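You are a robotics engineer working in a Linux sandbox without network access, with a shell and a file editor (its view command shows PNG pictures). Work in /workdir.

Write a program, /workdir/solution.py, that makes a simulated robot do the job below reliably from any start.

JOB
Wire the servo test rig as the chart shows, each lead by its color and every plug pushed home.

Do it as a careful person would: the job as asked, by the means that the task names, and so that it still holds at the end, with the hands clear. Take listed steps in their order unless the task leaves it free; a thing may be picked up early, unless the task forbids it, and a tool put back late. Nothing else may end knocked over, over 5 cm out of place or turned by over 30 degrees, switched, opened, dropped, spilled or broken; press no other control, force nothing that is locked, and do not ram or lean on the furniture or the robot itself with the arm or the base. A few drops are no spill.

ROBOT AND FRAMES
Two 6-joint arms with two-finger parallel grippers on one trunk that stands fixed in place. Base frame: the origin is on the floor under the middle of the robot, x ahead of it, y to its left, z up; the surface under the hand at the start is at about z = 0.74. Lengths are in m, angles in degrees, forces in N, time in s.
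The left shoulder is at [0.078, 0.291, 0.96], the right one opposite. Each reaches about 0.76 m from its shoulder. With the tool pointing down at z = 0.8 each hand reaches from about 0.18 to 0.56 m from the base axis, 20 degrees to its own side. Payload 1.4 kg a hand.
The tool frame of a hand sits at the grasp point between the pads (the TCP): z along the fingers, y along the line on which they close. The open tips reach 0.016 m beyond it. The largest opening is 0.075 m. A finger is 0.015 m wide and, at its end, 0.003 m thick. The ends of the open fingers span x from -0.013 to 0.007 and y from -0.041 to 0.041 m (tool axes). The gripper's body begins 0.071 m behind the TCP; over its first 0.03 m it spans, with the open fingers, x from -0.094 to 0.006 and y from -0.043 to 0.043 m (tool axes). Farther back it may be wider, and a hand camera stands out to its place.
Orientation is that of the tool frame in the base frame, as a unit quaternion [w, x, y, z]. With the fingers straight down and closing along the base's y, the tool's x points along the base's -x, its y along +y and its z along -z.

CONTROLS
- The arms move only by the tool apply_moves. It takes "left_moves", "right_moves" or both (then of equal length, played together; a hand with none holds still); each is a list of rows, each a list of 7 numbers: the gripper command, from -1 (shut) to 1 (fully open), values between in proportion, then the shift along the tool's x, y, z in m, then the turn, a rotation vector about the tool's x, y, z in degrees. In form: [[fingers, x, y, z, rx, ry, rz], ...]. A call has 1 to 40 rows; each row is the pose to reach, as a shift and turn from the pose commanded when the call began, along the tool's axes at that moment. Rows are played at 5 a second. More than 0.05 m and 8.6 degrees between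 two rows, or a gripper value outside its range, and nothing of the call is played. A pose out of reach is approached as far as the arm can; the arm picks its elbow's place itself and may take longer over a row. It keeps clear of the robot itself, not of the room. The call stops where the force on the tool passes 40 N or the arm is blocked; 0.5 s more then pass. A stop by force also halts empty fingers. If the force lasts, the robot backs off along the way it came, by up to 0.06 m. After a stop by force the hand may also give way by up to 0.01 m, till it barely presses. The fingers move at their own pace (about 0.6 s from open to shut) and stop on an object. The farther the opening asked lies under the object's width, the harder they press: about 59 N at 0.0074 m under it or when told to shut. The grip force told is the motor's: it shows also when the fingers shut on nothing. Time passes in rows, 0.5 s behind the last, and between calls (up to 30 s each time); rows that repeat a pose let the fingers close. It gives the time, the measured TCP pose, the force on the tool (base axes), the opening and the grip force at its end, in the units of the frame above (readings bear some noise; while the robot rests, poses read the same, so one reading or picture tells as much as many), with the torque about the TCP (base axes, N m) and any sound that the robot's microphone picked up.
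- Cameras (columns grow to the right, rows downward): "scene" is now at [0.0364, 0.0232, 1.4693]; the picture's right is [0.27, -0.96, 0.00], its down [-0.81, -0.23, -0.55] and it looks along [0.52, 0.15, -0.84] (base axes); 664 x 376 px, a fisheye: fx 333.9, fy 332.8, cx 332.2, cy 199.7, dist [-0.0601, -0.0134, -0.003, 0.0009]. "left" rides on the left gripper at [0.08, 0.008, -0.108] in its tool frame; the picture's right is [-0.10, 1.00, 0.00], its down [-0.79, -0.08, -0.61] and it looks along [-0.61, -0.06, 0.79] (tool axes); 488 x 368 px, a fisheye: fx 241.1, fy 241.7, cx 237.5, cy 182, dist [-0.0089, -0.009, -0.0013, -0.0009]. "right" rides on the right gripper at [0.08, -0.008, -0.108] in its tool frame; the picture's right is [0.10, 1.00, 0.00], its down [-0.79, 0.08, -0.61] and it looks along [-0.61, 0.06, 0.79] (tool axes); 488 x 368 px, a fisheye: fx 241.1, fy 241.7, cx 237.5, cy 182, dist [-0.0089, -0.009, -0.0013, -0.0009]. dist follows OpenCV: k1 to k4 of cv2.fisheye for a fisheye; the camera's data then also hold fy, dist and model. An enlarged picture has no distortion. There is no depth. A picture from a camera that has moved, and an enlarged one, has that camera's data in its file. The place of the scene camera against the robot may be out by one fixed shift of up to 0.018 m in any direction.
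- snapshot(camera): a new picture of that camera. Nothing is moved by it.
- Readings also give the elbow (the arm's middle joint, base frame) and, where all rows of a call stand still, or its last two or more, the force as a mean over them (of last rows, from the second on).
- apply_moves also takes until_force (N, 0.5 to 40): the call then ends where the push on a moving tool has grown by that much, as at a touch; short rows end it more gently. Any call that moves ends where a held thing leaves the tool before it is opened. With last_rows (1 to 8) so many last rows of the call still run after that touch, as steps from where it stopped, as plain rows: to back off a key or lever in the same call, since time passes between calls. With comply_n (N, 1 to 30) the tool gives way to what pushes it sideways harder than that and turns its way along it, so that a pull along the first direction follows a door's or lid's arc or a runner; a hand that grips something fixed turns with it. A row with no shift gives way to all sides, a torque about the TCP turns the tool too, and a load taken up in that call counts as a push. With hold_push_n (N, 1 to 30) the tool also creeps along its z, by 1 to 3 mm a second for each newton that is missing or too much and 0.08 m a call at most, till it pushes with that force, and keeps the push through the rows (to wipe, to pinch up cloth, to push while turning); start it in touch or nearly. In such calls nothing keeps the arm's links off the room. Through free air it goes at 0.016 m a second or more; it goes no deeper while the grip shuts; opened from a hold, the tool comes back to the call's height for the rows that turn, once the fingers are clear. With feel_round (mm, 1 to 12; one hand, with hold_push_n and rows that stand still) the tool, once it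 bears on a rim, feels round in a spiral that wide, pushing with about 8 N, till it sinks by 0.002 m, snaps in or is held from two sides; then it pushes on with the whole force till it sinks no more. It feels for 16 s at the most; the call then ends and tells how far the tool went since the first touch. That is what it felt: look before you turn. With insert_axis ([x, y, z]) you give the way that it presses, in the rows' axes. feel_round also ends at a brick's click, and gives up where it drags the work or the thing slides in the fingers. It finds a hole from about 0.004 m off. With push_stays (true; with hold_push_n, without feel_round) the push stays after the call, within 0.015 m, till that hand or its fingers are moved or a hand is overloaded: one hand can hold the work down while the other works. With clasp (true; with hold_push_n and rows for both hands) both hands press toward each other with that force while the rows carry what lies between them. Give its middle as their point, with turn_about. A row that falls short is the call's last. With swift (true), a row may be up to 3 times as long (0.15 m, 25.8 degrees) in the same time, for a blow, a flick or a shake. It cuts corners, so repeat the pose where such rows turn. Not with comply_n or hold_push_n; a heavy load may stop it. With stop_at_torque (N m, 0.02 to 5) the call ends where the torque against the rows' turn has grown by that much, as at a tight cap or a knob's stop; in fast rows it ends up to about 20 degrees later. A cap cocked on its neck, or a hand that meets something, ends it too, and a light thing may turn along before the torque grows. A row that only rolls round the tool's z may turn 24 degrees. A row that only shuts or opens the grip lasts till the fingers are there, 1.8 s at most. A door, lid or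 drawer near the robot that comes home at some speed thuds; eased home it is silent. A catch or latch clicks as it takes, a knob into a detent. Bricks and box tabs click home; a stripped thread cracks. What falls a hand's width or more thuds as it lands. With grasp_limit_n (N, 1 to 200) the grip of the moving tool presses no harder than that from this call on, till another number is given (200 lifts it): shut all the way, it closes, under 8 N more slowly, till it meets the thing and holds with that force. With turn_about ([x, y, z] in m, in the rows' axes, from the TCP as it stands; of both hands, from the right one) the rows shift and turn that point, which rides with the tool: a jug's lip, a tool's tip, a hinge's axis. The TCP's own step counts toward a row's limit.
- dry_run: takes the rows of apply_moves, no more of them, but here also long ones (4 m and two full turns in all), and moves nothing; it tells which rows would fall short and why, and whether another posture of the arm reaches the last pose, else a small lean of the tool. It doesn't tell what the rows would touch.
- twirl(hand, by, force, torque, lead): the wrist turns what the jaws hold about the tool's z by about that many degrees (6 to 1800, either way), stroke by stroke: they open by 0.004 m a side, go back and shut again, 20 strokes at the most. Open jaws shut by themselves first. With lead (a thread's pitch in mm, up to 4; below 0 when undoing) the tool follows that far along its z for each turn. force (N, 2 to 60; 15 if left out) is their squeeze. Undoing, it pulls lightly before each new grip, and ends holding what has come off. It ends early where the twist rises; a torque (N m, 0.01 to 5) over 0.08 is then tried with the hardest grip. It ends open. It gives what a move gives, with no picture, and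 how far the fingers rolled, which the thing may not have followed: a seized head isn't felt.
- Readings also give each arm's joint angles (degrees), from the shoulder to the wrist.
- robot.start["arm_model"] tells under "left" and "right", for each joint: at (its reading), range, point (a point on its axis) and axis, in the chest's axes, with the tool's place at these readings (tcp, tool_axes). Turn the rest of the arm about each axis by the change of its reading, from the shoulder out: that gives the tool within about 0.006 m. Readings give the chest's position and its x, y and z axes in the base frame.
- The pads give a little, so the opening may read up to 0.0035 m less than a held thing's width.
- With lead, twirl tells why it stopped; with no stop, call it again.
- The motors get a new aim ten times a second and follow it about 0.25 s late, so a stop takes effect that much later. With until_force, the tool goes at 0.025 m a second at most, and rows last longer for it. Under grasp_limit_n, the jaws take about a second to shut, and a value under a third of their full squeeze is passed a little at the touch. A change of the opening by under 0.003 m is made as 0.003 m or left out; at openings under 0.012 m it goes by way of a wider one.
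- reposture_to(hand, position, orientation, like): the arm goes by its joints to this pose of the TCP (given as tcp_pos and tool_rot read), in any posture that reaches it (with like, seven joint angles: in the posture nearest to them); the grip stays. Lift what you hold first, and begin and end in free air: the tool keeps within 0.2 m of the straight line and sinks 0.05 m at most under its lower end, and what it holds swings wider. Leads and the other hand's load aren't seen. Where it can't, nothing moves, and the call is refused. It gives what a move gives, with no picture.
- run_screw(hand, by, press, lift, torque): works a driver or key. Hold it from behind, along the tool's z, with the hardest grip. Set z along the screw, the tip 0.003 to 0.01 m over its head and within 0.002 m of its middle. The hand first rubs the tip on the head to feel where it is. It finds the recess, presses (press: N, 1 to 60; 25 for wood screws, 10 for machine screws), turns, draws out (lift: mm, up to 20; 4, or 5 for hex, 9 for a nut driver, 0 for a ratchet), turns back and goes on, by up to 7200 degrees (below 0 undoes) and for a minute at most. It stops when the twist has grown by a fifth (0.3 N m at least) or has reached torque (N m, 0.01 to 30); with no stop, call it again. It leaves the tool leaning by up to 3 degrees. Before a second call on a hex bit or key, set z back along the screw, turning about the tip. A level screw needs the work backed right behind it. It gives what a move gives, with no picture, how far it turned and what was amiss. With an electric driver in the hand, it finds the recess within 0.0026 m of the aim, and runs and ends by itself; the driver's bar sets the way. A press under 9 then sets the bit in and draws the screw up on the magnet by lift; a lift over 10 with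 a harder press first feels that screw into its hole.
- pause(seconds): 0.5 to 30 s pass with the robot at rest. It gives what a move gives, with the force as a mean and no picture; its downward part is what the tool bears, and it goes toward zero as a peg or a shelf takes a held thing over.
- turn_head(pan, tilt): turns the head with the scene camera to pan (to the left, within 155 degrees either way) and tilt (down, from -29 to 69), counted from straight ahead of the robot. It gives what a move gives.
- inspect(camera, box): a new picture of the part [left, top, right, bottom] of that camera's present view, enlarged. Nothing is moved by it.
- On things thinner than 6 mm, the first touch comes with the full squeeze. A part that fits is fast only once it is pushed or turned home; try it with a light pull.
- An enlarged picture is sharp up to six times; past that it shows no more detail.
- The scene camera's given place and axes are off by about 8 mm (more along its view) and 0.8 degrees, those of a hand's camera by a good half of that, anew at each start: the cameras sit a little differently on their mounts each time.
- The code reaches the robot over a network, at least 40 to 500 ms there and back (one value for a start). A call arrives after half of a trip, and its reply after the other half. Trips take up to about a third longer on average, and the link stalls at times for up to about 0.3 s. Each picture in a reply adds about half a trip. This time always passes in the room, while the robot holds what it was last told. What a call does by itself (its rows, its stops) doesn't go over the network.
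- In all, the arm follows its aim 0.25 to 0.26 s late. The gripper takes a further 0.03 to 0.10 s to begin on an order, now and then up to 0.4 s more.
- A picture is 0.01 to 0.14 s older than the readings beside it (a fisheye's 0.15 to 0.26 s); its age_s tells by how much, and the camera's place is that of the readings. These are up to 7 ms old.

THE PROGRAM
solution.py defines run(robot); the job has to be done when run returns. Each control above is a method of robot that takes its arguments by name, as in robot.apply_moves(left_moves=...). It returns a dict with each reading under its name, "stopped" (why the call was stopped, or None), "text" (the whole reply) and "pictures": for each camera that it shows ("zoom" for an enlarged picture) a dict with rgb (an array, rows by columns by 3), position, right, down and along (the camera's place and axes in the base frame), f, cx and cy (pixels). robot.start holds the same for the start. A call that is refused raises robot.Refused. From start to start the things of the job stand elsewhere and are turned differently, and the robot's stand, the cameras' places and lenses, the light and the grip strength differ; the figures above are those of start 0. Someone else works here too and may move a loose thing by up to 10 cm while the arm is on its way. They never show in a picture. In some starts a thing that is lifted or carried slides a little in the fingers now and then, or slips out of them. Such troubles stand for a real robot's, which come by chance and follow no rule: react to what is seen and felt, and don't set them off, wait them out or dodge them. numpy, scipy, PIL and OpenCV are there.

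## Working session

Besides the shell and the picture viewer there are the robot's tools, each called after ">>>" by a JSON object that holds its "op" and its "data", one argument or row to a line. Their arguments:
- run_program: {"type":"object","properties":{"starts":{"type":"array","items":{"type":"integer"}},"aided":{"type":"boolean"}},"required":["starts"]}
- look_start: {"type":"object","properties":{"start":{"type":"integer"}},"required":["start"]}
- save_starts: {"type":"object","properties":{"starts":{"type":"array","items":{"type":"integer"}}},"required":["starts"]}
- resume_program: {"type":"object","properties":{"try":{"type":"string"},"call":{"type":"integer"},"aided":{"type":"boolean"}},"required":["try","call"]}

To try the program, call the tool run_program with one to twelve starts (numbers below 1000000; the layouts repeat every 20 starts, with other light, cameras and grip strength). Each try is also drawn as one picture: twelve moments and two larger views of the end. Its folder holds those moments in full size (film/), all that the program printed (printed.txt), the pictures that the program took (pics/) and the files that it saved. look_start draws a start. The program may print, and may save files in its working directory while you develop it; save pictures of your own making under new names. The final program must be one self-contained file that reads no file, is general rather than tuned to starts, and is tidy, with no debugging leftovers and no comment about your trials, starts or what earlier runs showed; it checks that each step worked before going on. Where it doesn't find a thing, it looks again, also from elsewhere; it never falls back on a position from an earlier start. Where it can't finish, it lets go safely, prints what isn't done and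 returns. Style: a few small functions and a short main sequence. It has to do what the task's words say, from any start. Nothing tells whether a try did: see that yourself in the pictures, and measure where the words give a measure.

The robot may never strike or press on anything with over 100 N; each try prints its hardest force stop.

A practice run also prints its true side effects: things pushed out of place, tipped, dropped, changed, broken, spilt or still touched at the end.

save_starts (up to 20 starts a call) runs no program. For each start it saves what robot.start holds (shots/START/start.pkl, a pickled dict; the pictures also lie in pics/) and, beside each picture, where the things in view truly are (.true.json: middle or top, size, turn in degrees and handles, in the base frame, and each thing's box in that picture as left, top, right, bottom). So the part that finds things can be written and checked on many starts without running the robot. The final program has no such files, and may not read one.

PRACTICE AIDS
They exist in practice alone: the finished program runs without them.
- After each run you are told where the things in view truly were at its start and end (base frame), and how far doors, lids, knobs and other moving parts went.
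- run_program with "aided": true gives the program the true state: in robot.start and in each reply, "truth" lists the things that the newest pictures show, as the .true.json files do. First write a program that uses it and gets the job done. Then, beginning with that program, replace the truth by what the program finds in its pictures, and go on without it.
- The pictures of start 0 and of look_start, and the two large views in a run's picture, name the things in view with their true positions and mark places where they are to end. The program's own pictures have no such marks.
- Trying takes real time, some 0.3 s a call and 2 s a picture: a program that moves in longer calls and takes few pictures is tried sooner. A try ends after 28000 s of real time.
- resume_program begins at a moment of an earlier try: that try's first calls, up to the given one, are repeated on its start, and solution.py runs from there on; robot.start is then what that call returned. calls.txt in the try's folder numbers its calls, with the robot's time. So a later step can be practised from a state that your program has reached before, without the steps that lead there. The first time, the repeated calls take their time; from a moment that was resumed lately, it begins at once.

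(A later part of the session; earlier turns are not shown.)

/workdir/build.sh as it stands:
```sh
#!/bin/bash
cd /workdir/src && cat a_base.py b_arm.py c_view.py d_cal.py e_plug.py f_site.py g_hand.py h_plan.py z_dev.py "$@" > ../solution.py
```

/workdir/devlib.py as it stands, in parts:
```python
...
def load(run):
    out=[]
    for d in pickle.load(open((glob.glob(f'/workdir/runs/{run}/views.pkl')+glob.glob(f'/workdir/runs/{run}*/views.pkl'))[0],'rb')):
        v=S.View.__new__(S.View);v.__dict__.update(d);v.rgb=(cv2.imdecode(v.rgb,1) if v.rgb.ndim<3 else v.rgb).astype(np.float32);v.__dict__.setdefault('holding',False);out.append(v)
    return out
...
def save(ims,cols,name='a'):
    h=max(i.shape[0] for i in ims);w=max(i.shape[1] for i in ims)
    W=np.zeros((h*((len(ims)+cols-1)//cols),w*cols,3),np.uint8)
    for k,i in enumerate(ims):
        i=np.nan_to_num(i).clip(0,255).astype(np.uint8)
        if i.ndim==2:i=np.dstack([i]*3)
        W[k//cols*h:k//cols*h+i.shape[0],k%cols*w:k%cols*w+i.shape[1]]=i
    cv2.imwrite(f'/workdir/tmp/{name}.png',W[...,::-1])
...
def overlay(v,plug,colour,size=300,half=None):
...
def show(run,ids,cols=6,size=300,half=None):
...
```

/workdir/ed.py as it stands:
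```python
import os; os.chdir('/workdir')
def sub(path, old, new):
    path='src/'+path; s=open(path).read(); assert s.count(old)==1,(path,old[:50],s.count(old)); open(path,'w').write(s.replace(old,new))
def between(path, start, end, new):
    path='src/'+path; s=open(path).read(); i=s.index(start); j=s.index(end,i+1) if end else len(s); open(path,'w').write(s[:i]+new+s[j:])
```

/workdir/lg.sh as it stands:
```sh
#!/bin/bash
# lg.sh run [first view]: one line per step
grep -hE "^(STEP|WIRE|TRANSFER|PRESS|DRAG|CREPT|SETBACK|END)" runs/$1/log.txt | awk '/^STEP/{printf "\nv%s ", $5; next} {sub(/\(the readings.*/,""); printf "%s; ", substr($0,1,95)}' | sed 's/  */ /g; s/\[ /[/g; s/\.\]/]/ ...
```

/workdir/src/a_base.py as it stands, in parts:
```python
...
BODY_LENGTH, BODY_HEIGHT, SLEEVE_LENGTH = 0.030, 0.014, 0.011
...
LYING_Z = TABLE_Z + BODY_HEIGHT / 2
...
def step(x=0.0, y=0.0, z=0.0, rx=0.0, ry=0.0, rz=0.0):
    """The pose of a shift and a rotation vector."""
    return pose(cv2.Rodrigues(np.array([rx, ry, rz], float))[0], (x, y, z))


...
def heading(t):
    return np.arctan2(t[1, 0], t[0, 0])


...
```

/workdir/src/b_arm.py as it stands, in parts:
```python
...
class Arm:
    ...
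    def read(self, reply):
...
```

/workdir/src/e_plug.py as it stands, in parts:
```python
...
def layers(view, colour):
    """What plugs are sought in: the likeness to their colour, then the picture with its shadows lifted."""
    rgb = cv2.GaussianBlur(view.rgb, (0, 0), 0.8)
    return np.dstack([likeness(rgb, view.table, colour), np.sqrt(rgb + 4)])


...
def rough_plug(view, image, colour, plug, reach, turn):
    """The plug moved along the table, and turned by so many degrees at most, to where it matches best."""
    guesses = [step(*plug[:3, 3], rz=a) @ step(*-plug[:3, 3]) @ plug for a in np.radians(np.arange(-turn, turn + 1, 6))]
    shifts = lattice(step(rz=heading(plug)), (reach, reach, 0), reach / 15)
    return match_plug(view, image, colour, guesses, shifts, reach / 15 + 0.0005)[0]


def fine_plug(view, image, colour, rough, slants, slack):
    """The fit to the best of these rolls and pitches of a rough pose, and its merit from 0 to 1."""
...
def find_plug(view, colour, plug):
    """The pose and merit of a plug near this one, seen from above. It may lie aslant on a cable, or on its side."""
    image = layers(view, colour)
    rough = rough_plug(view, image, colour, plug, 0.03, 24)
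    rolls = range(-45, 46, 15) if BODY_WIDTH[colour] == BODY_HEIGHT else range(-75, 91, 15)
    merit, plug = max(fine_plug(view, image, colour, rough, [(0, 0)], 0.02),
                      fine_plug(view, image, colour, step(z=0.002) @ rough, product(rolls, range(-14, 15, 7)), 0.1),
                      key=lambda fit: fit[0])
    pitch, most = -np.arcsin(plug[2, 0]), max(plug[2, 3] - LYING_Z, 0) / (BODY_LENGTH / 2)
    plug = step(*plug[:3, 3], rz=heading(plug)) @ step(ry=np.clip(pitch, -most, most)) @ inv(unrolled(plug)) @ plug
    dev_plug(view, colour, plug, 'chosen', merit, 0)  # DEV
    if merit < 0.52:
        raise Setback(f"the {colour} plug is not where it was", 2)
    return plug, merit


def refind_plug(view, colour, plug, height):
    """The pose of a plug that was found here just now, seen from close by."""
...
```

>>> {"op": "run_program", "data": {
  "starts": [111,103,131,124]
}}

```text
start 111: the program ran to its end; ended at 2225 s after 993 calls; force stops 0; side effects: none; picture: runs/033_start111/film.png
truly, at the start (base frame, m): red lead middle [0.365, 0.408, 0.743]; red plug middle [0.469, 0.411, 0.747], turned -107.0 degrees; red plug middle [0.449, 0.346, 0.747], turned -107.0 degrees; orange lead middle [0.283, 0.153, 0.743]; orange plug middle [0.372, 0.207, 0.747], turned -78.0 degrees; orange plug middle [0.387, 0.141, 0.747], turned -78.0 degrees; white lead middle [0.229, -0.132, 0.743]; white plug middle [0.312, -0.071, 0.747], turned -72.0 degrees; white plug middle [0.332, -0.135, 0.747], turned -72.0 degrees; blue lead middle [0.314, 0.547, 0.743]; blue plug middle [0.409, 0.592, 0.747], turned -83.0 degrees; blue plug middle [0.417, 0.525, 0.747], turned -83.0 degrees; green lead middle [0.315, -0.025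, 0.743]; green plug middle [0.391, 0.042, 0.747], turned -61.0 degrees; green plug middle [0.424, -0.018, 0.747], turned -61.0 degrees; yellow lead middle [0.364, 0.275, 0.743]
truly, at the end (base frame, m): red lead middle [0.408, 0.509, 0.758]; red plug middle [0.504, 0.54, 0.776], turned -90.0 degrees; red plug middle [0.505, 0.469, 0.776], turned -90.0 degrees; orange lead middle [0.415, 0.333, 0.758]; orange plug middle [0.504, 0.42, 0.776], turned -88.0 degrees; orange plug middle [0.505, 0.255, 0.776], turned -90.0 degrees; white lead middle [0.426, 0.28, 0.763]; white plug middle [0.504, 0.206, 0.776], turned -91.0 degrees; white plug middle [0.504, 0.34, 0.776], turned -90.0 degrees; blue lead middle [0.408, 0.116, 0.759]; blue plug middle [0.506, 0.155, 0.776], turned -90.0 degrees; blue plug middle [0.506, 0.084, 0.776], turned -90.0 degrees; green lead middle [0.411, 0.021, 0.759]; green plug middle [0.506, 0.036, 0.776], turned -90.0 degrees; green plug middle [0.507, -0.026, 0.776], turned -90.0 degrees; yellow lead middle [0.409, -0.105, 0.759]
All twelve plugs have snapped home and are seen in their sockets.

start 103: the program ran to its end; ended at 1318 s after 749 calls; force stops 0; side effects: none; picture: runs/033_start103/film.png
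truly, at the start (base frame, m): red lead middle [0.289, 0.34, 0.743]; red plug middle [0.387, 0.376, 0.747], turned -89.0 degrees; red plug middle [0.389, 0.308, 0.747], turned -89.0 degrees; orange lead middle [0.369, 0.063, 0.743]; orange plug middle [0.47, 0.087, 0.747], turned -95.0 degrees; orange plug middle [0.464, 0.02, 0.747], turned -95.0 degrees; white lead middle [0.336, -0.253, 0.743]; white plug middle [0.41, -0.181, 0.747], turned -65.0 degrees; white plug middle [0.439, -0.242, 0.747], turned -65.0 degrees; blue lead middle [0.333, 0.491, 0.743]; blue plug middle [0.437, 0.509, 0.747], turned -99.0 degrees; blue plug middle [0.427, 0.442, 0.747], turned -99.0 degrees; green lead middle [0.353, -0.136, 0.743]; green plug middle [0.41, -0.048, 0.747], turned -52.0 degrees; green plug middle [0.452, -0.102, 0.747], turned -52.0 degrees; yellow lead middle [0.376, 0.212, 0.743]
truly, at the end (base frame, m): red lead middle [0.408, 0.459, 0.759]; red plug middle [0.505, 0.49, 0.776], turned -90.0 degrees; red plug middle [0.505, 0.419, 0.776], turned -90.0 degrees; orange lead middle [0.415, 0.289, 0.758]; orange plug middle [0.505, 0.371, 0.776], turned -89.0 degrees; orange plug middle [0.505, 0.205, 0.776], turned -90.0 degrees; white lead middle [0.412, 0.224, 0.758]; white plug middle [0.504, 0.29, 0.776], turned -90.0 degrees; white plug middle [0.504, 0.155, 0.776], turned -90.0 degrees; blue lead middle [0.409, 0.065, 0.759]; blue plug middle [0.506, 0.105, 0.776], turned -90.0 degrees; blue plug middle [0.506, 0.034, 0.776], turned -90.0 degrees; green lead middle [0.409, -0.042, 0.758]; green plug middle [0.506, -0.014, 0.776], turned -90.0 degrees; green plug middle [0.506, -0.076, 0.776], turned -90.0 degrees; yellow lead middle [0.408, -0.16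, 0.759]
All twelve plugs have snapped home and are seen in their sockets.

start 131: the program ran to its end; ended at 1417 s after 747 calls; force stops 0; side effects: none; picture: runs/033_start131/film.png
truly, at the start (base frame, m): red lead middle [0.365, 0.408, 0.743]; red plug middle [0.469, 0.411, 0.747], turned -107.0 degrees; red plug middle [0.449, 0.346, 0.747], turned -107.0 degrees; orange lead middle [0.283, 0.153, 0.743]; orange plug middle [0.372, 0.207, 0.747], turned -78.0 degrees; orange plug middle [0.387, 0.141, 0.747], turned -78.0 degrees; white lead middle [0.229, -0.132, 0.743]; white plug middle [0.312, -0.071, 0.747], turned -72.0 degrees; white plug middle [0.332, -0.135, 0.747], turned -72.0 degrees; blue lead middle [0.314, 0.547, 0.743]; blue plug middle [0.409, 0.592, 0.747], turned -83.0 degrees; blue plug middle [0.417, 0.525, 0.747], turned -83.0 degrees; green lead middle [0.315, -0.025, 0.743]; green plug middle [0.391, 0.042, 0.747], turned -61.0 degrees; green plug middle [0.424, -0.018, 0.747], turned -61.0 degrees; yellow lead middle [0.364, 0.275, 0.743]
truly, at the end (base frame, m): red lead middle [0.408, 0.509, 0.759]; red plug middle [0.505, 0.54, 0.776], turned -90.0 degrees; red plug middle [0.505, 0.469, 0.776], turned -90.0 degrees; orange lead middle [0.415, 0.339, 0.757]; orange plug middle [0.504, 0.421, 0.775], turned -90.0 degrees; orange plug middle [0.504, 0.255, 0.775], turned -90.0 degrees; white lead middle [0.412, 0.274, 0.758]; white plug middle [0.504, 0.34, 0.776], turned -90.0 degrees; white plug middle [0.504, 0.205, 0.776], turned -90.0 degrees; blue lead middle [0.408, 0.115, 0.759]; blue plug middle [0.506, 0.155, 0.776], turned -90.0 degrees; blue plug middle [0.506, 0.084, 0.776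], turned -90.0 degrees; green lead middle [0.409, 0.009, 0.759]; green plug middle [0.506, 0.036, 0.776], turned -90.0 degrees; green plug middle [0.506, -0.026, 0.776], turned -89.0 degrees; yellow lead middle [0.409, -0.105, 0.759]
All twelve plugs have snapped home and are seen in their sockets.

start 124: the program ran to its end; ended at 1833 s after 919 calls; force stops 0; side effects: none; picture: runs/033_start124/film.png
truly, at the start (base frame, m): red lead middle [0.233, 0.41, 0.743]; red plug middle [0.336, 0.394, 0.747], turned -118.0 degrees; red plug middle [0.304, 0.333, 0.747], turned -118.0 degrees; orange lead middle [0.261, 0.122, 0.743]; orange plug middle [0.347, 0.182, 0.747], turned -74.0 degrees; orange plug middle [0.366, 0.116, 0.747], turned -74.0 degrees; white lead middle [0.275, -0.151, 0.743]; white plug middle [0.376, -0.128, 0.747], turned -96.0 degrees; white plug middle [0.369, -0.195, 0.747], turned -96.0 degrees; blue lead middle [0.221, 0.547, 0.743]; blue plug middle [0.318, 0.588, 0.747], turned -86.0 degrees; blue plug middle [0.323, 0.52, 0.747], turned -86.0 degrees; green lead middle [0.281, -0.055, 0.743]; green plug middle [0.357, 0.018, 0.747], turned -65.0 degrees; green plug middle [0.386, -0.044, 0.747], turned -65.0 degrees; yellow lead middle [0.293, 0.316, 0.743]
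truly, at the end (base frame, m): red lead middle [0.359, 0.509, 0.759]; red plug middle [0.455, 0.54, 0.776], turned -90.0 degrees; red plug middle [0.455, 0.469, 0.776], turned -90.0 degrees; orange lead middle [0.365, 0.336, 0.758]; orange plug middle [0.455, 0.421, 0.776], turned -90.0 degrees; orange plug middle [0.455, 0.255, 0.776], turned -90.0 degrees; white lead middle [0.362, 0.274, 0.759]; white plug middle [0.454, 0.34, 0.776], turned -90.0 degrees; white plug middle [0.454, 0.205, 0.776], turned -90.0 degrees; blue lead middle [0.359, 0.114, 0.759]; blue plug middle [0.456, 0.155, 0.776], turned -90.0 degrees; blue plug middle [0.456, 0.084, 0.776], turned -90.0 degrees; green lead middle [0.359, 0.011, 0.759]; green plug middle [0.456, 0.036, 0.776], turned -90.0 degrees; green plug middle [0.456, -0.026, 0.776], turned -90.0 degrees; yellow lead middle [0.358, -0.11, 0.758]
All twelve plugs have snapped home and are seen in their sockets.
```

```bash
cd /workdir; uptime; ps aux --sort=-%cpu | head -5 | cut -c1-160; ls -ld --time-style=full-iso runs/033_*/ runs/033_*/calls.txt | cut -c30-; for r in 111 103 131 124; do echo == $r; grep -h 'mount shift' runs/033_start$r/log.txt; ./lg.sh 033_start$r | grep -c W; grep -h SETBACK runs/033_start$r/log.txt | cut -c1-100; done
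```

```text
 18:35:29 up 18:34,  0 users,  load average: 0.25, 0.19, 0.31
USER       PID %CPU %MEM    VSZ   RSS TTY      STAT START   TIME COMMAND
root         1  0.4  0.3  64232 12716 ?        S<Ll 00:00   5:31 /process_api --firecracker-init --addr 0.0.0.0:2024 --max-ws-buffer-size 32768 --block-local-co
root     12065  0.3  0.0      0     0 ?        I    17:22   0:16 [kdamond.0]
root        43  0.1  0.0      0     0 ?        SN   00:00   2:10 [khugepaged]
6 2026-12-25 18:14:40.100375087 +0000 runs/033_start103/
8 1970-01-01 00:00:00.000000000 +0000 runs/033_start103/calls.txt
6 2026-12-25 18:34:54.328375087 +0000 runs/033_start111/
7 1970-01-01 00:00:00.000000000 +0000 runs/033_start111/calls.txt
6 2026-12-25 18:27:04.384375087 +0000 runs/033_start124/
8 1970-01-01 00:00:00.000000000 +0000 runs/033_start124/calls.txt
6 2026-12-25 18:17:15.692375087 +0000 runs/033_start131/
6 1970-01-01 00:00:00.000000000 +0000 runs/033_start131/calls.txt
== 111
   mount shift [-4.8 -3.   7.6] 0.8925657
   mount shift [ 5.2 -4.5  3.1] 0.7210433
18
SETBACK green the green plug has moved
SETBACK green the fingers do not get round the green plug
SETBACK white the white plug does not lie free
SETBACK white the white plug does not lie free
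SETBACK white the white plug does not lie free
SETBACK white the white plug does not sit right in the fingers
SETBACK white the white plug does not lie free
== 103
   mount shift [ 4.7  0.2 -3. ] 0.92224747
   mount shift [ 4.5 -6.7  9. ] 0.82830423
12
== 131
   mount shift [-1.2  1.5 -1.5] 0.90891683
   mount shift [-3.1  4.2 -0.6] 0.7457643
12
== 124
   mount shift [-2.5 -2.   6.7] 0.92829436
   mount shift [ 4.7  1.8 -7.4] 0.70851713
13
SETBACK yellow the yellow plug has slid in the fingers
```

View /workdir/runs/033_start111/film.png

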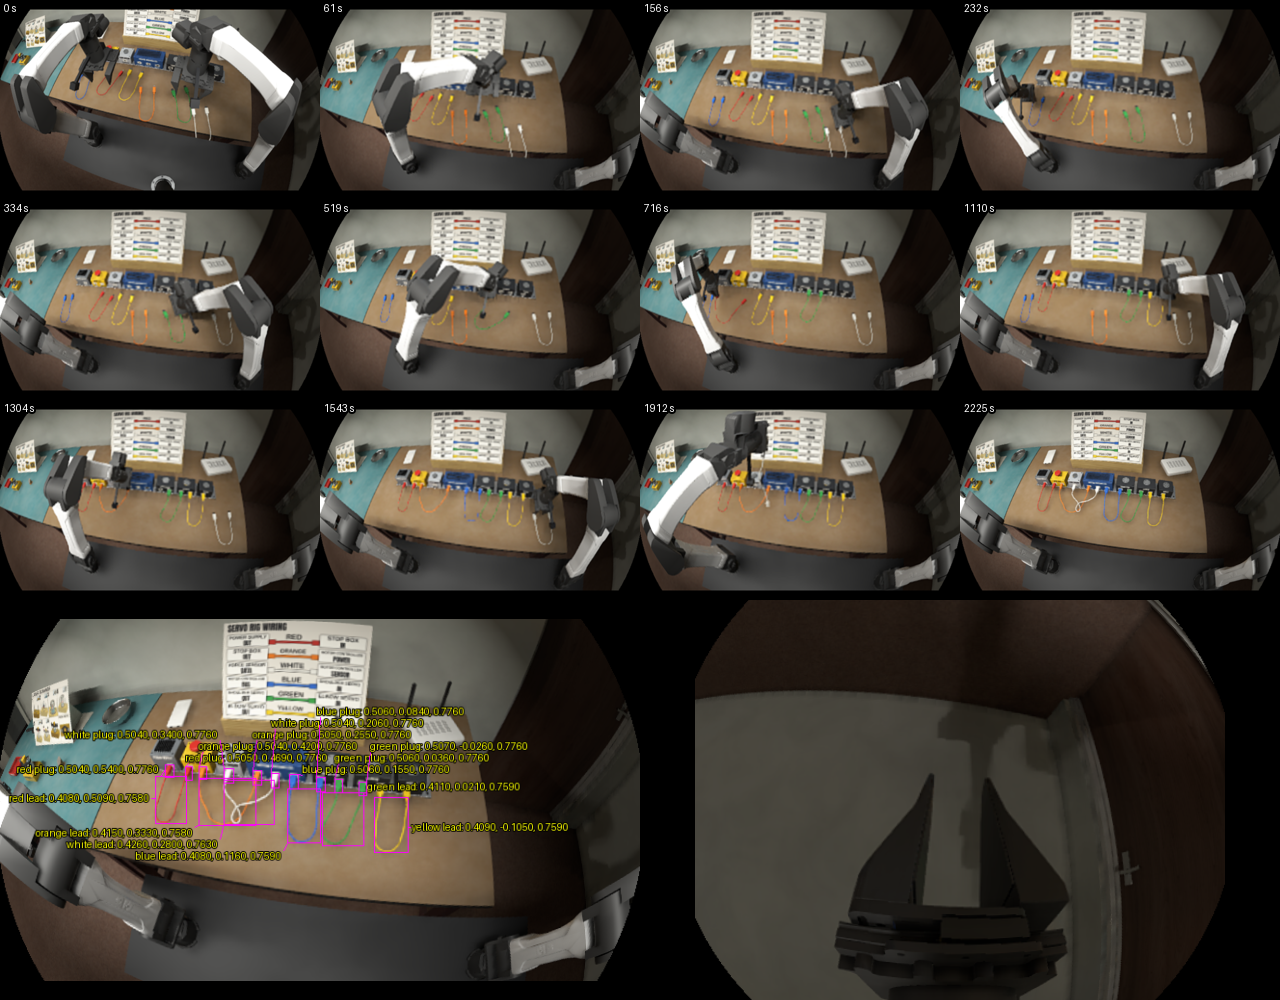

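```bash
cd /workdir && ./lg.sh 033_start111; awk '/^STEP/{n++} n==3||n==4||n==5' runs/033_start111/log.txt | grep -v 'seats\|rig fit' | cut -c1-150 | head -90; grep -A1 learnt runs/033_start111/log.txt | grep learnt | tail -1
```

```text
v11 T white [-187 -333] >[-95 -500] 0 r 1 0.12; 
v17 T blue [-112 395] >[-95 500] 0 l 0 0; 
v25 T blue [-94 331] >[-95 420] 0 l 0 0; 
v31 W green [-98 -216] >9 r b31 0 0; !! has moved; 
v41 W green [-99 -214] >9 r b31 0 0; !! no fit
v48 W green [-131 -157] >8 l b-31 -0 0; 
v61 W green [-118 -268] >9 r b31 0 0; 
v76 W red [-51 214] >0 l b28 0 0; 
v92 W red [-91 199] >1 l b20 0 0; 
v105 T yellow [-61 34] >[-95 -360] -29 l 0 0.06; 
v111 W yellow [-51 -294] >10 r b26 0 0; 
v125 W yellow [-83 -383] >11 r b19 0 0; 
v138 W orange [-148 9] >2 l b15 -0 0; 
v151 W orange [-120 98] >4 l b-6 0 0; 
v164 W blue [-93 417] >7 l b-26 0 0; 
v178 W blue [-113 11] >6 l b-18 0 0; 
v191 T white [-114 -410] >[-155 -20] 0 r 0 -0.16; 
v197 W white [-148 -36] >3 l b5 -0 0; !! covered; 
v201 W white [-132 -148] >5 l b-12 0 0; !! covered; 
v205 DRAG white [-148 -36] at [-212 -39.74] by [-80 0] left; 
v208 T white [-235 -4] >[-95 140] 0 l 1 0.09; 
v215 W white [-104 146] >5 l b-12 0 0; 
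v228 W white [-130 201] >3 l b5 0 0; !! covered; 
v232 PRESS white 5 left; 
v247 W white [-126 121] >3 l b5 0 0; !! width; 
v254 T white [-129 131] >[-75 140] -86 l 2 0; !! covered; 
v258 DRAG white [-129 132] at [-117 55.89] by [-40 -69.28] left; 
v261 T white [-154 70] >[-95 140] 0 l 1 0; 
v268 W white [-91 109] >3 l b5 0 0; 
v281 END t 2223.3; 

STEP t 249.4 view 25 wired []
TRANSFER blue [-94. 331.] -> [-95. 420.] 0 left 0 0
   find0.02 #28 blue score 0.98 share 1.00 [434.43 527.43 747.37] [ 0.08 -4.42] -33.8
   find0.10 #28 blue score 0.99 share 1.00 [434.44 527.45 747.28] [ 0.17 -5.72] -33.8
   chosen #28 blue score 0.97 share 0.00 [434.43 527.43 747.37] [ 0.08 -1.43] -33.8
   find0.02 #29 blue score 0.85 share 1.00 [433.73 529.31 748.49] [ 0.06 -0.98] -33.5
   pick miss 0 [ 0.8  -0.7   6.13  0.06 -0.49 -0.4 ]
   find0.02 #30 blue score 0.76 share 0.97 [433.87 528.81 748.4 ] [ 0.03 -0.68] -33.9
   pick miss 1 [ 0.74  0.84  0.41  0.22 -0.27  0.14]
   width 0.0158
   laid [432.57 616.55 749.39]
STEP t 298.6 view 31 wired []
WIRE green [ -98. -216.] -> 9 right bearing 31 0 0
   find0.02 #34 green score 0.96 share 0.84 [431.09 -15.65 741.91] [1.06 0.03] 29.1
   find0.10 #34 green score 0.96 share 0.86 [431.07 -15.82 742.92] [2.3  6.08] 29.8
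   chosen #34 green score 0.85 share 0.00 [431.09 -15.65 741.91] [1.06 0.  ] 29.1
   find0.02 #35 green score 0.62 share 1.00 [425.13 -20.26 747.99] [ 0.57 -0.34] 28.6
   pick miss 0 [8.16 0.88 0.9  0.31 0.08 0.5 ]
   find0.02 #36 green score 0.41 share 0.66 [416.27 -23.71 741.34] [-0.09  0.48] 22.7
   pick miss 1 [10.19  0.64  6.48  0.13 -0.81  6.13]
   find0.02 #37 green score 0.28 share 0.50 [408.38 -17.85 739.24] [-0.4   1.94] 30.9
   pick miss 4 [ 2.73 -9.78  4.78  0.02 -1.63 -8.37]
   find0.02 #38 green score 0.31 share 0.48 [423.7  -18.59 743.83] [-2.53  1.67] 31.9
   pick miss 8 [-9.39  9.16 -0.98 -0.08 -0.11 -0.97]
   find0.02 #39 green score 0.41 share 0.56 [414.32 -21.69 741.25] [-2.34  0.98] 22.8
   pick miss 9 [10.39 -3.77  2.27 -0.31  0.6   8.96]
   find0.02 #40 green score 0.28 share 0.57 [411.37 -16.12 733.16] [-3.8   1.21] 28.6
SETBACK green the green plug has moved
STEP t 377.1 view 41 wired []
WIRE green [ -99. -214.] -> 9 right bearing 31 0 0
   find0.02 #44 green score 0.92 share 0.81 [432.27 -12.97 740.35] [ 1.07 -0.26] 28.7
   find0.10 #44 green score 0.95 share 0.89 [431.27 -13.99 743.43] [2.69 9.78] 30.3
   chosen #44 green score 0.79 share 0.00 [432.27 -12.97 740.35] [ 1.07 -0.  ] 28.7
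   find0.02 #45 green score 0.60 share 0.61 [440.71  -7.94 741.33] [-0.87 -0.31] 22.2
   pick miss 0 [-11.22  -1.49   2.55  -0.17   0.67   6.62]
   find0.02 #46 green score 0.56 share 0.90 [426.09 -17.61 746.73] [-0.62  1.15] 27.8
   pick miss 4 [18.59  2.18 -2.94 -0.03 -1.58 -5.59]
   find0.02 #47 green score 0.42 share 0.69 [418.81 -20.4  740.13] [0.85 3.01] 34.1
   pick miss 8 [ 6.27 -0.66  3.78  0.2  -1.63 -6.21]
SETBACK green the fingers do not get round the green plug
   learnt [527.23 195.24 776.  ] -0.2224701111102178 [-0.1 -0.5 -0.2 -1.3 -0.   1.9 -0.7 -0.3  0.3 -1.3 -0.3  3.3] 
```

```bash
cd /workdir && cat > tmp/zs.py <<'EOF'
import re,glob,numpy as np
rows=[]
for f in sorted(glob.glob('/workdir/runs/0[23][036789]_*/log.txt')):
    run=f.split('/')[-2]
    if int(run[:3])<26: continue
    for blk in open(f).read().split('STEP t')[1:]:
        m=re.search(r'chosen #(\d+) (\w+) score (\S+) share \S+ \[([^\]]*)\]',blk)
        if not m or 'PRESS' in blk: continue
        z=float(m.group(4).split()[2]); rest=blk[m.end():].split('width')[0]
        re_=[(float(a),float(b.split()[2])) for a,b in re.findall(r'find0.02 #\d+ \w+ score (\S+) share \S+ \[([^\]]*)\]',rest)]
        if not re_: continue
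        sb=re.search(r'SETBACK \w+ (.*)',blk)
        rows.append((z,re_[-1][1],re_[-1][0],len(re_),run,m.group(1),m.group(2),float(m.group(3)),sb.group(1)[:40] if sb else ''))
z=np.array([r[:4] for r in rows]); print(len(z))
for lo,hi in ((730,742),(742,743),(743,744),(744,745),(745,746),(746,748),(748,750),(750,753),(753,770)):
    k=(z[:,0]>=lo)&(z[:,0]<hi)
    if k.any(): print(lo,hi,k.sum(),'final z %.1f sd %.1f score %.2f looks %.1f'%(z[k,1].mean(),z[k,1].std(),z[k,2].mean(),z[k,3].mean()),'setbacks',sum(bool(r[8]) for r,kk in zip(rows,k) if kk))
for r in sorted(rows)[:16]: print(r)
EOF
./py tmp/zs.py; ./py -c "
from devlib import *
show('033_start111',[34,35,36,37,38,39,44,45,46,47,64,65],cols=6,size=250)"
```

```text
1201
730 742 5 final z 742.2 sd 5.1 score 0.60 looks 2.8 setbacks 2
742 743 4 final z 745.1 sd 2.7 score 0.62 looks 2.8 setbacks 1
743 744 31 final z 745.7 sd 1.9 score 0.68 looks 2.3 setbacks 4
744 745 60 final z 746.4 sd 1.1 score 0.68 looks 2.4 setbacks 0
745 746 149 final z 746.5 sd 1.1 score 0.65 looks 2.3 setbacks 7
746 748 491 final z 747.1 sd 1.2 score 0.68 looks 2.4 setbacks 28
748 750 279 final z 748.3 sd 1.2 score 0.66 looks 2.5 setbacks 19
750 753 117 final z 750.8 sd 2.1 score 0.68 looks 2.9 setbacks 37
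753 770 65 final z 753.7 sd 2.0 score 0.71 looks 2.8 setbacks 32
(740.35, 740.13, 0.42, 3, '033_start111', '44', 'green', 0.79, 'the fingers do not get round the green p')
(741.33, 745.63, 0.77, 2, '030_start92', '61', 'green', 0.89, '')
(741.56, 746.6, 0.71, 2, '027_start23', '45', 'green', 0.89, '')
(741.85, 745.57, 0.82, 1, '028_start72', '64', 'green', 0.88, '')
(741.91, 733.16, 0.28, 6, '033_start111', '34', 'green', 0.85, 'the green plug has moved')
(742.25, 746.8, 0.66, 3, '028_start63', '56', 'green', 0.89, '')
(742.37, 740.42, 0.41, 4, '026_start20', '46', 'green', 0.92, 'the fingers do not get round the green p')
(742.65, 746.49, 0.86, 2, '033_start103', '51', 'green', 0.91, '')
(742.71, 746.86, 0.55, 2, '029_start58', '85', 'red', 0.95, '')
(743.01, 747.32, 0.78, 4, '026_start20', '54', 'green', 0.9, '')
(743.03, 744.29, 0.46, 2, '027_start27', '220', 'orange', 0.96, '')
(743.22, 744.14, 0.37, 2, '030_start84', '187', 'white', 0.93, '')
(743.25, 742.5, 0.41, 4, '027_start51', '278', 'yellow', 0.53, 'the yellow plug does not sit right in th')
(743.25, 746.39, 0.72, 2, '026_start22', '46', 'green', 0.9, '')
(743.26, 745.83, 0.48, 2, '026_start20', '32', 'green', 0.95, '')
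(743.3, 747.79, 0.81, 2, '030_start84', '51', 'green', 0.96, '')
```

View /workdir/tmp/a.png

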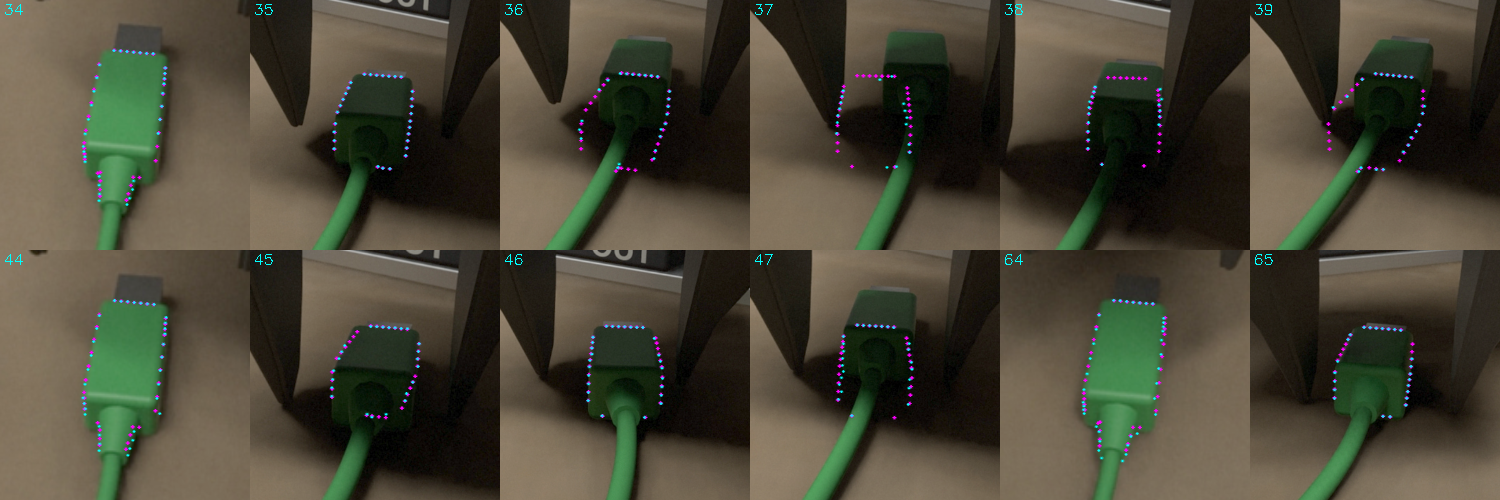

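```bash
cd /workdir && sed -n '/^def find_plug/,/^def held_edges/p' src/e_plug.py && ./py - <<'EOF'
from ed import *
sub('e_plug.py','''    pitch, most = -np.arcsin(plug[2, 0]), max(plug[2, 3] - LYING_Z, 0) / (BODY_LENGTH / 2)
''','''    sight, sunk = (view.camera - plug)[:3, 3], max(LYING_Z - 0.0015 - plug[2, 3], 0)
    plug = step(*sight * sunk / sight[2]) @ plug                  # it lies no lower than the table lets it
    pitch, most = -np.arcsin(plug[2, 0]), max(plug[2, 3] - LYING_Z, 0) / (BODY_LENGTH / 2)
''')
EOF
./build.sh && ./py - <<'EOF'
from devlib import *
ims=[]
for run,first,rest in (('033_start111',34,(35,36,37,38,39)),('033_start111',44,(45,46,47)),('026_start20',46,(47,48,49,50)),('030_start92',61,(62,63))):
    V=load(run); v=V[first]; v.n=9999
    place,merit=find_plug(v,'green',step(*v.plug[:2,3],LYING_Z,rz=heading(v.plug))); h=place[2,3]; print(run,first,place[:3,3]*1000,merit)
    for i in rest:
        w=V[i]; w.n=9999
        if not hasattr(w,'side'): continue
        try: place=refind_plug(w,'green',place,h)
        except Setback as e: print(e)
        print('   ',i,place[:3,3]*1000,np.degrees(heading(place)).round(1)); ims.append(overlay(w,place,'green',210))
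save(ims,7)
EOF
```

```text
def find_plug(view, colour, plug):
    """The pose and merit of a plug near this one, seen from above. It may lie aslant on a cable, or on its side."""
    image = layers(view, colour)
    rough = rough_plug(view, image, colour, plug, 0.03, 24)
    rolls = range(-45, 46, 15) if BODY_WIDTH[colour] == BODY_HEIGHT else range(-75, 91, 15)
    merit, plug = max(fine_plug(view, image, colour, rough, [(0, 0)], 0.02),
                      fine_plug(view, image, colour, step(z=0.002) @ rough, product(rolls, range(-14, 15, 7)), 0.1),
                      key=lambda fit: fit[0])
    pitch, most = -np.arcsin(plug[2, 0]), max(plug[2, 3] - LYING_Z, 0) / (BODY_LENGTH / 2)
    plug = step(*plug[:3, 3], rz=heading(plug)) @ step(ry=np.clip(pitch, -most, most)) @ inv(unrolled(plug)) @ plug
    dev_plug(view, colour, plug, 'chosen', merit, 0)  # DEV
    if merit < 0.52:
        raise Setback(f"the {colour} plug is not where it was", 2)
    return plug, merit


def refind_plug(view, colour, plug, height):
    """The pose of a plug that was found here just now, seen from close by."""
    image = layers(view, colour)
    rough = rough_plug(view, image, colour, step(z=height - plug[2, 3]) @ plug, 0.008, 6)
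    merit, plug = fine_plug(view, image, colour, rough, [(0, 0)], 0.02)
    if merit < 0.35:
        raise Setback(f"the {colour} plug has moved")
    return plug


def held_edges(view, colour, plug, rise):
033_start111 34 [428.93 -17.27 745.5 ] 0.8095285702694114
    35 [425.45 -20.03 747.83] 28.6
    36 [425.68 -20.09 747.73] 28.8
    37 [429.96 -17.79 746.64] 27.9
    38 [428.84 -15.94 745.7 ] 28.0
    39 [425.24 -18.23 747.21] 28.5
033_start111 44 [428.92 -15.45 745.5 ] 0.8350249021613233
    45 [425.31 -18.27 747.24] 28.4
    46 [426.18 -17.53 746.66] 27.8
    47 [427.8  -16.37 746.12] 28.0
026_start20 46 [ 439.51 -218.68  745.5 ] 0.9390975535166515
    47 [ 440.25 -219.4   746.95] -28.1
    48 [ 442.68 -219.4   746.09] -22.6
    49 [ 440.39 -220.42  745.85] -31.3
    50 [ 440.66 -220.68  745.42] -31.3
030_start92 61 [ 436.31 -148.86  745.5 ] 0.885518849684586
    62 [ 435.17 -146.78  745.98] -2.9
    63 [ 435.35 -146.69  745.68] -3.0
```

View /workdir/tmp/a.png

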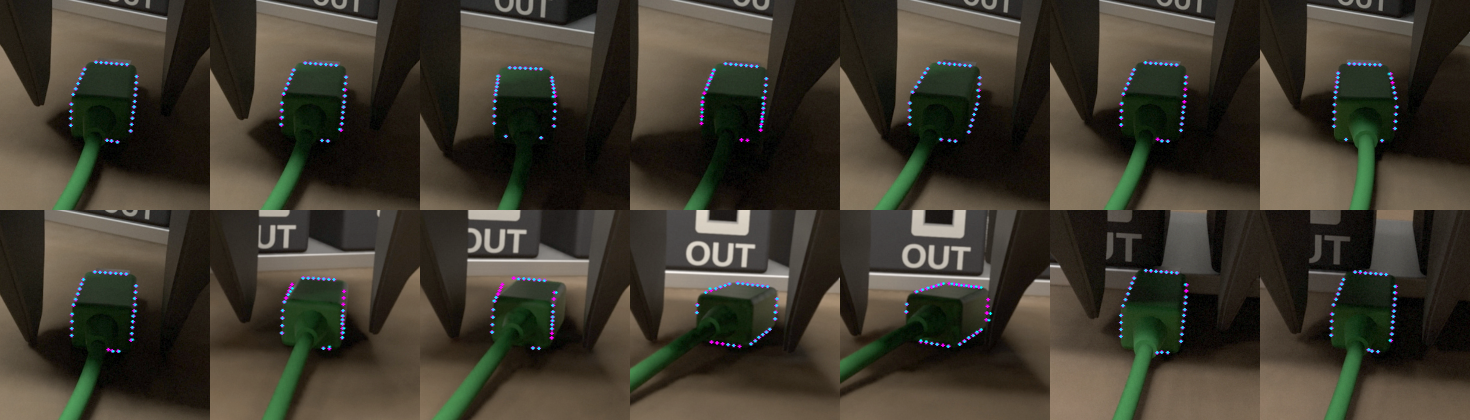

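```bash
cd /workdir && grep -n '!!' runs/030_start92/log.txt | grep -i 'force\|stop' | cut -c1-250; n=$(grep -n '!!' runs/030_start92/log.txt | grep -i 'force\|stop' | head -1 | cut -d: -f1); sed -n "$((n-12)),$((n+8))p" runs/030_start92/log.txt | cut -c1-150; cat >> tmp/zs.py <<'EOF'
print('low refinds')
import collections
for f in sorted(glob.glob('/workdir/runs/0[23][036789]_*/log.txt')):
    if int(f.split('/')[-2][:3])<28: continue
    for blk in open(f).read().split('STEP t')[1:]:
        m=re.search(r'chosen #(\d+) (\w+) score (\S+) share \S+ \[([^\]]*)\]',blk)
        if not m or 'PRESS' in blk: continue
        rest=blk[m.end():].split('width')[0]
        re_=[(int(n),float(a),float(b.split()[2])) for n,a,b in re.findall(r'find0.02 #(\d+) \w+ score (\S+) share \S+ \[([^\]]*)\]',rest)]
        if any(r[2]<743.5 for r in re_): print(f.split('/')[-2],m.group(1),m.group(2),m.group(4).split()[2],re_,(re.search(r'SETBACK \w+ (.*)',blk) or [0,''])[1][:30])
EOF
./py tmp/zs.py | sed -n '/low refinds/,$p'
```

```text
341:   !! left 803.6 ['heard: snap', 'stopped in row 15 (left hand): the arm was blocked; the commanded pose is now the measured one']
489:   !! left 1125.9 ['heard: snap', 'stopped in row 15 (left hand): the arm was blocked; the commanded pose is now the measured one']
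527:   !! left 1194.1 ['heard: snap', 'stopped in row 16 (left hand): the arm was blocked; the commanded pose is now the measured one']
633:   !! right 1405.2 ['stopped in row 2 (right hand): the force on the tool passed its limit at 40 N (the readings are from after the stop); the commanded pose is now the measured one']
692:   !! left 1566.2 ['heard: snap', 'stopped in row 15 (left hand): the arm was blocked; the commanded pose is now the measured one']
   swung to [-0.08  1.64  8.19]
   rig fit 107 15 15 med 0.012 bias 0.15 [ 0.65 -0.31  0.34 -0.03 -0.01  0.03]
   rig fit 107 15 15 med 0.012 bias 0.15 [ 0.63 -0.34 -0.66 -0.01 -0.05  0.11]
   tip [-0.45  1.75  7.14]
   FELT left red [-0.45  1.75  7.14]
   line [ 0.13 -0.1   0.02 -0.36 -0.   -0.19] hit [ 0.98 -0.07]
   line [ 0.08  0.04  0.04 -0.12 -0.04  0.09] hit [0.81 0.67]
   line [-0.05  0.22 -0.41  0.28 -0.07 -0.04] hit [-0.13  0.85]
   rig fit 108 15 15 med 0.035 bias 0.15 [-0.44  0.36 -0.06  0.01 -0.01  0.03]
   rig fit 108 15 15 med 0.030 bias 0.16 [-0.47  0.3  -0.06 -0.2  -0.04  0.23]
   tip [-6.3  -2.75 -3.2 ]
   swung to [-0.   -0.45  0.02]
   !! left 803.6 ['heard: snap', 'stopped in row 15 (left hand): the arm was blocked; the commanded pose is now the measured one']
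   pressed 26 [11.15 -0.42  1.59] True
   rig fit 109 14 14 med 0.024 bias 0.15 [ 0.25 -0.44  0.32 -0.01 -0.    0.01]
   rig fit 109 14 14 med 0.021 bias 0.16 [ 0.23  0.54 -0.69 -0.01 -0.03  0.07]
   tip [9.45 0.12 0.21]
   RESULT left red 1 26 True aim [-0.45  0.02] end [0.45 0.12 0.21]
STEP t 811.1 view 110 wired [0, 1, 8, 9]
   red seats [[0.95, -0.2], [0.89, -0.3]] []
   orange seats [[0.15], [0.17]] [(0.99, -73, -106, 19), (0.98, -95, -41, 19)]
low refinds
028_start64 52 green 743.64 [(53, 0.55, 746.97), (54, 0.54, 742.47), (55, 0.32, 742.59)] out of reach
028_start67 177 white 745.31 [(178, 0.37, 743.76), (179, 0.31, 742.37), (180, 0.32, 744.05), (181, 0.36, 744.23)] 
028_start72 204 white 743.5 [(205, 0.43, 743.45), (206, 0.43, 743.12)] 
030_start92 199 white 743.77 [(200, 0.54, 739.81), (201, 0.58, 740.74)] stopped in row 2 (right hand):
033_start111 34 green 741.91 [(35, 0.62, 747.99), (36, 0.41, 741.34), (37, 0.28, 739.24), (38, 0.31, 743.83), (39, 0.41, 741.25), (40, 0.28, 733.16)] the green plug has moved
033_start111 44 green 740.35 [(45, 0.6, 741.33), (46, 0.56, 746.73), (47, 0.42, 740.13)] the fingers do not get round t
```

```bash
cd /workdir && ./py - <<'EOF'
from devlib import *
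ims=[]
for run,c,first,rest in (('030_start92','white',199,(200,201)),('028_start67','white',177,(178,179,180,181)),('028_start72','white',204,(205,206)),('028_start64','green',52,(53,54,55))):
    V=load(run); v=V[first]; v.n=9999
    place,merit=find_plug(v,c,step(*v.plug[:2,3],LYING_Z,rz=heading(v.plug))); h=place[2,3]; print(run,first,place[:3,3]*1000,merit); ims.append(overlay(v,place,c,210))
    for i in rest:
        w=V[i]; w.n=9999
        if not hasattr(w,'side'): continue
        try: place=refind_plug(w,c,place,h)
        except Setback as e: print(e)
        print('   ',i,place[:3,3]*1000,np.degrees(heading(place)).round(1)); ims.append(overlay(w,place,c,210))
save(ims,7)
EOF
```

```text
030_start92 199 [ 367.44 -272.62  745.5 ] 0.9408122950380629
    200 [ 368.52 -272.43  744.45] -3.3
    201 [ 368.74 -272.78  743.67] -3.4
028_start67 177 [ 427.58 -266.4   745.83] 0.9312558325632914
    178 [ 422.24 -267.31  743.94] -1.6
    179 [ 428.67 -266.06  743.07] 0.1
    180 [ 429.64 -266.06  744.11] -0.1
    181 [ 428.66 -267.53  744.22] 0.1
028_start72 204 [ 369.67 -274.48  745.5 ] 0.9354453967927813
    205 [ 371.92 -275.08  743.64] -4.0
    206 [ 372.17 -275.05  743.14] -4.4
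028_start64 52 [370.6 -32.1 745.5] 0.9534692056973775
    53 [370.41 -29.74 742.63] -7.3
    54 [355.88 -29.38 746.46] 1.9
    55 [358.49 -28.26 745.02] 3.3
```

View /workdir/tmp/a.png

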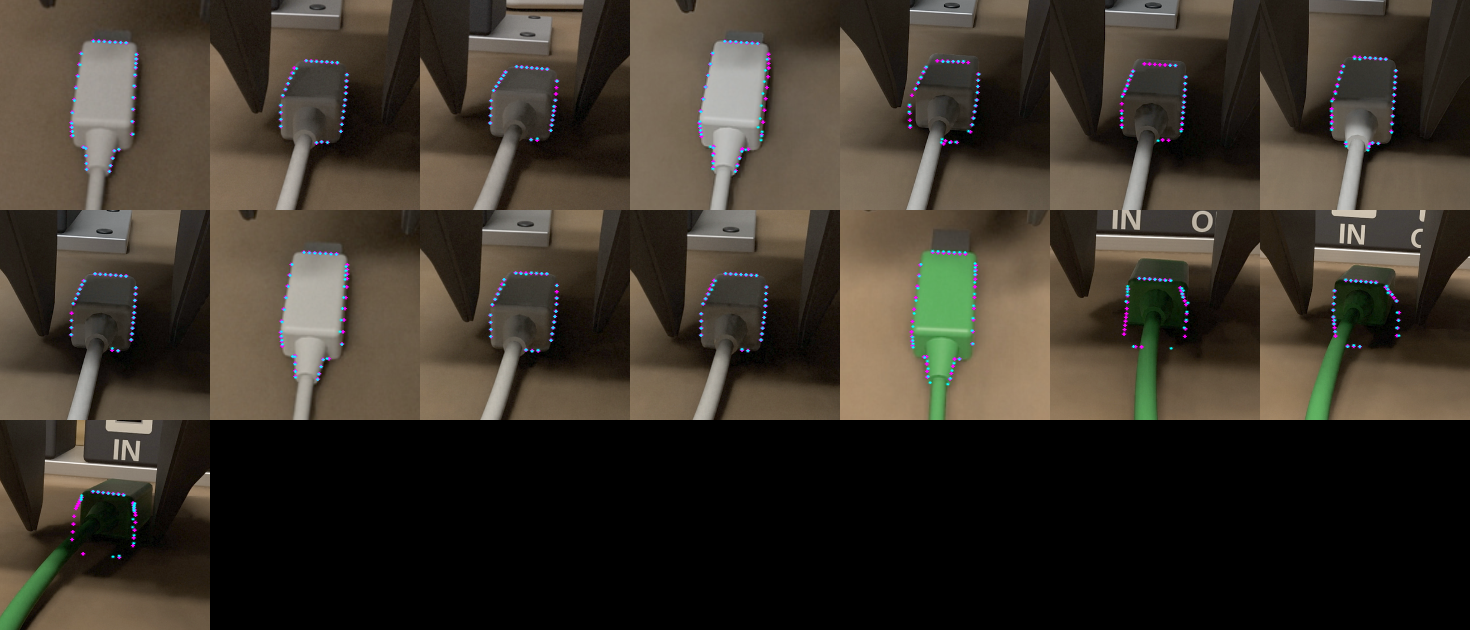

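```bash
cd /workdir && cat > tmp/floor.py <<'EOF'
import re,glob,sys
from devlib import *
def refit(view,image,colour,plug,height):
    rough = rough_plug(view, image, colour, step(z=height - plug[2, 3]) @ plug, 0.008, 6)
    return fine_plug(view, image, colour, rough, [(0, 0)], 0.02)
files=[f for f in sorted(glob.glob('/workdir/runs/0*/log.txt')) if int(f.split('/')[-2][:3])>=28][int(sys.argv[1])::2]
for f in files:
    run=f.split('/')[-2]; V=None
    for blk in open(f).read().split('STEP t')[1:]:
        m=re.search(r'chosen #(\d+) (\w+) score (\S+) share \S+ \[([^\]]*)\]',blk)
        if not m or 'PRESS' in blk or float(m.group(4).split()[2])>745.3: continue
        ids=[int(n) for n in re.findall(r'find0.02 #(\d+)',blk[m.end():].split('width')[0])]
        if not ids: continue
        V=V or load(run); v=V[int(m.group(1))]; c=m.group(2); res=[]
        images={i:layers(V[i],c) for i in ids}
        for i in ids: V[i].n=9999
        for floor,both in ((0.7,0),(0.7455,0),(0.7463,0),(0.747,0),(0.7455,1)):
            sight=(v.camera-v.plug)[:3,3]; p=step(*sight*max(floor-v.plug[2,3],0)/sight[2])@v.plug; h=p[2,3]; ms=[]
            for i in ids:
                merit,p=max((refit(V[i],images[i],c,p,h+d) for d in ((0,0.003) if both else (0,))),key=lambda t:t[0]); ms.append((merit,p[2,3]*1000))
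            res.append(ms)
        res=np.array(res); loss=(res[:,:,0].max(0)-res[:,:,0]).max(1)
        print(run,m.group(1),c,*loss.round(2),'z',*res[:,-1,1].round(1),flush=True)
EOF
(OMP_NUM_THREADS=1 timeout 550 ./py tmp/floor.py 0 > tmp/f0.txt &  OMP_NUM_THREADS=1 timeout 550 ./py tmp/floor.py 1 > tmp/f1.txt; wait); cat tmp/f0.txt tmp/f1.txt > tmp/f.txt; wc -l tmp/f.txt; awk '{for(i=4;i<=8;i++){s[i]+=$i; if($i>0.08)n[i]++; z[i]+=$(i+6)}} END{for(i=4;i<=8;i++)print i,s[i]/NR,n[i]+0,z[i]/NR}' tmp/f.txt; awk '$4>0.08||$5>0.08||$6>0.08||$7>0.08||$8>0.08' tmp/f.txt
```

```text
94 tmp/f.txt
4 0.0282979 8 746.198
5 0.0253191 6 746.285
6 0.0260638 9 746.401
7 0.0268085 6 746.466
8 0.0138298 1 746.407
028_start61 80 green 0.14 0.09 0.13 0.1 0.05 z 745.5 746.1 747.8 748.0 746.0
028_start67 51 green 0.06 0.08 0.09 0.1 0.08 z 748.3 748.3 748.1 748.2 748.3
028_start70 65 red 0.02 0.02 0.09 0.09 0.04 z 746.3 746.5 747.1 747.5 746.8
028_start72 51 green 0.12 0.15 0.0 0.0 0.0 z 744.9 749.1 747.6 747.4 747.8
028_start75 47 green 0.05 0.05 0.09 0.04 0.05 z 747.3 747.2 748.1 747.8 747.3
030_start80 45 green 0.03 0.03 0.03 0.1 0.01 z 746.6 746.5 746.6 747.1 746.7
030_start84 26 white 0.02 0.01 0.09 0.04 0.01 z 744.6 744.8 745.1 744.9 744.8
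030_start88 41 green 0.03 0.13 0.0 0.02 0.01 z 748.4 746.9 748.4 748.5 748.4
030_start88 188 white 0.0 0.2 0.02 0.16 0.15 z 744.6 744.5 744.7 744.8 744.8
030_start92 86 red 0.14 0.08 0.1 0.09 0.0 z 745.9 746.2 746.3 746.4 746.3
030_start92 199 white 0.09 0.0 0.01 0.01 0.0 z 744.4 743.6 743.6 743.6 743.6
030_start92 205 white 0.07 0.1 0.02 0.07 0.0 z 746.0 745.8 746.8 746.4 746.1
033_start124 232 white 0.01 0.01 0.11 0.0 0.01 z 745.0 745.0 745.5 745.1 745.1
028_start63 38 green 0.09 0.07 0.1 0.07 0.03 z 747.2 747.1 747.1 747.2 747.1
028_start69 134 orange 0.05 0.05 0.11 0.02 0.04 z 746.9 747.0 746.4 746.8 748.3
030_start82 45 green 0.15 0.0 0.02 0.05 0.0 z 747.0 747.1 747.2 746.7 747.1
030_start93 172 blue 0.18 0.18 0.04 0.06 0.01 z 747.8 747.8 747.8 748.0 747.8
033_start111 44 green 0.26 0.01 0.01 0.01 0.01 z 740.0 746.8 746.2 746.1 746.8
```

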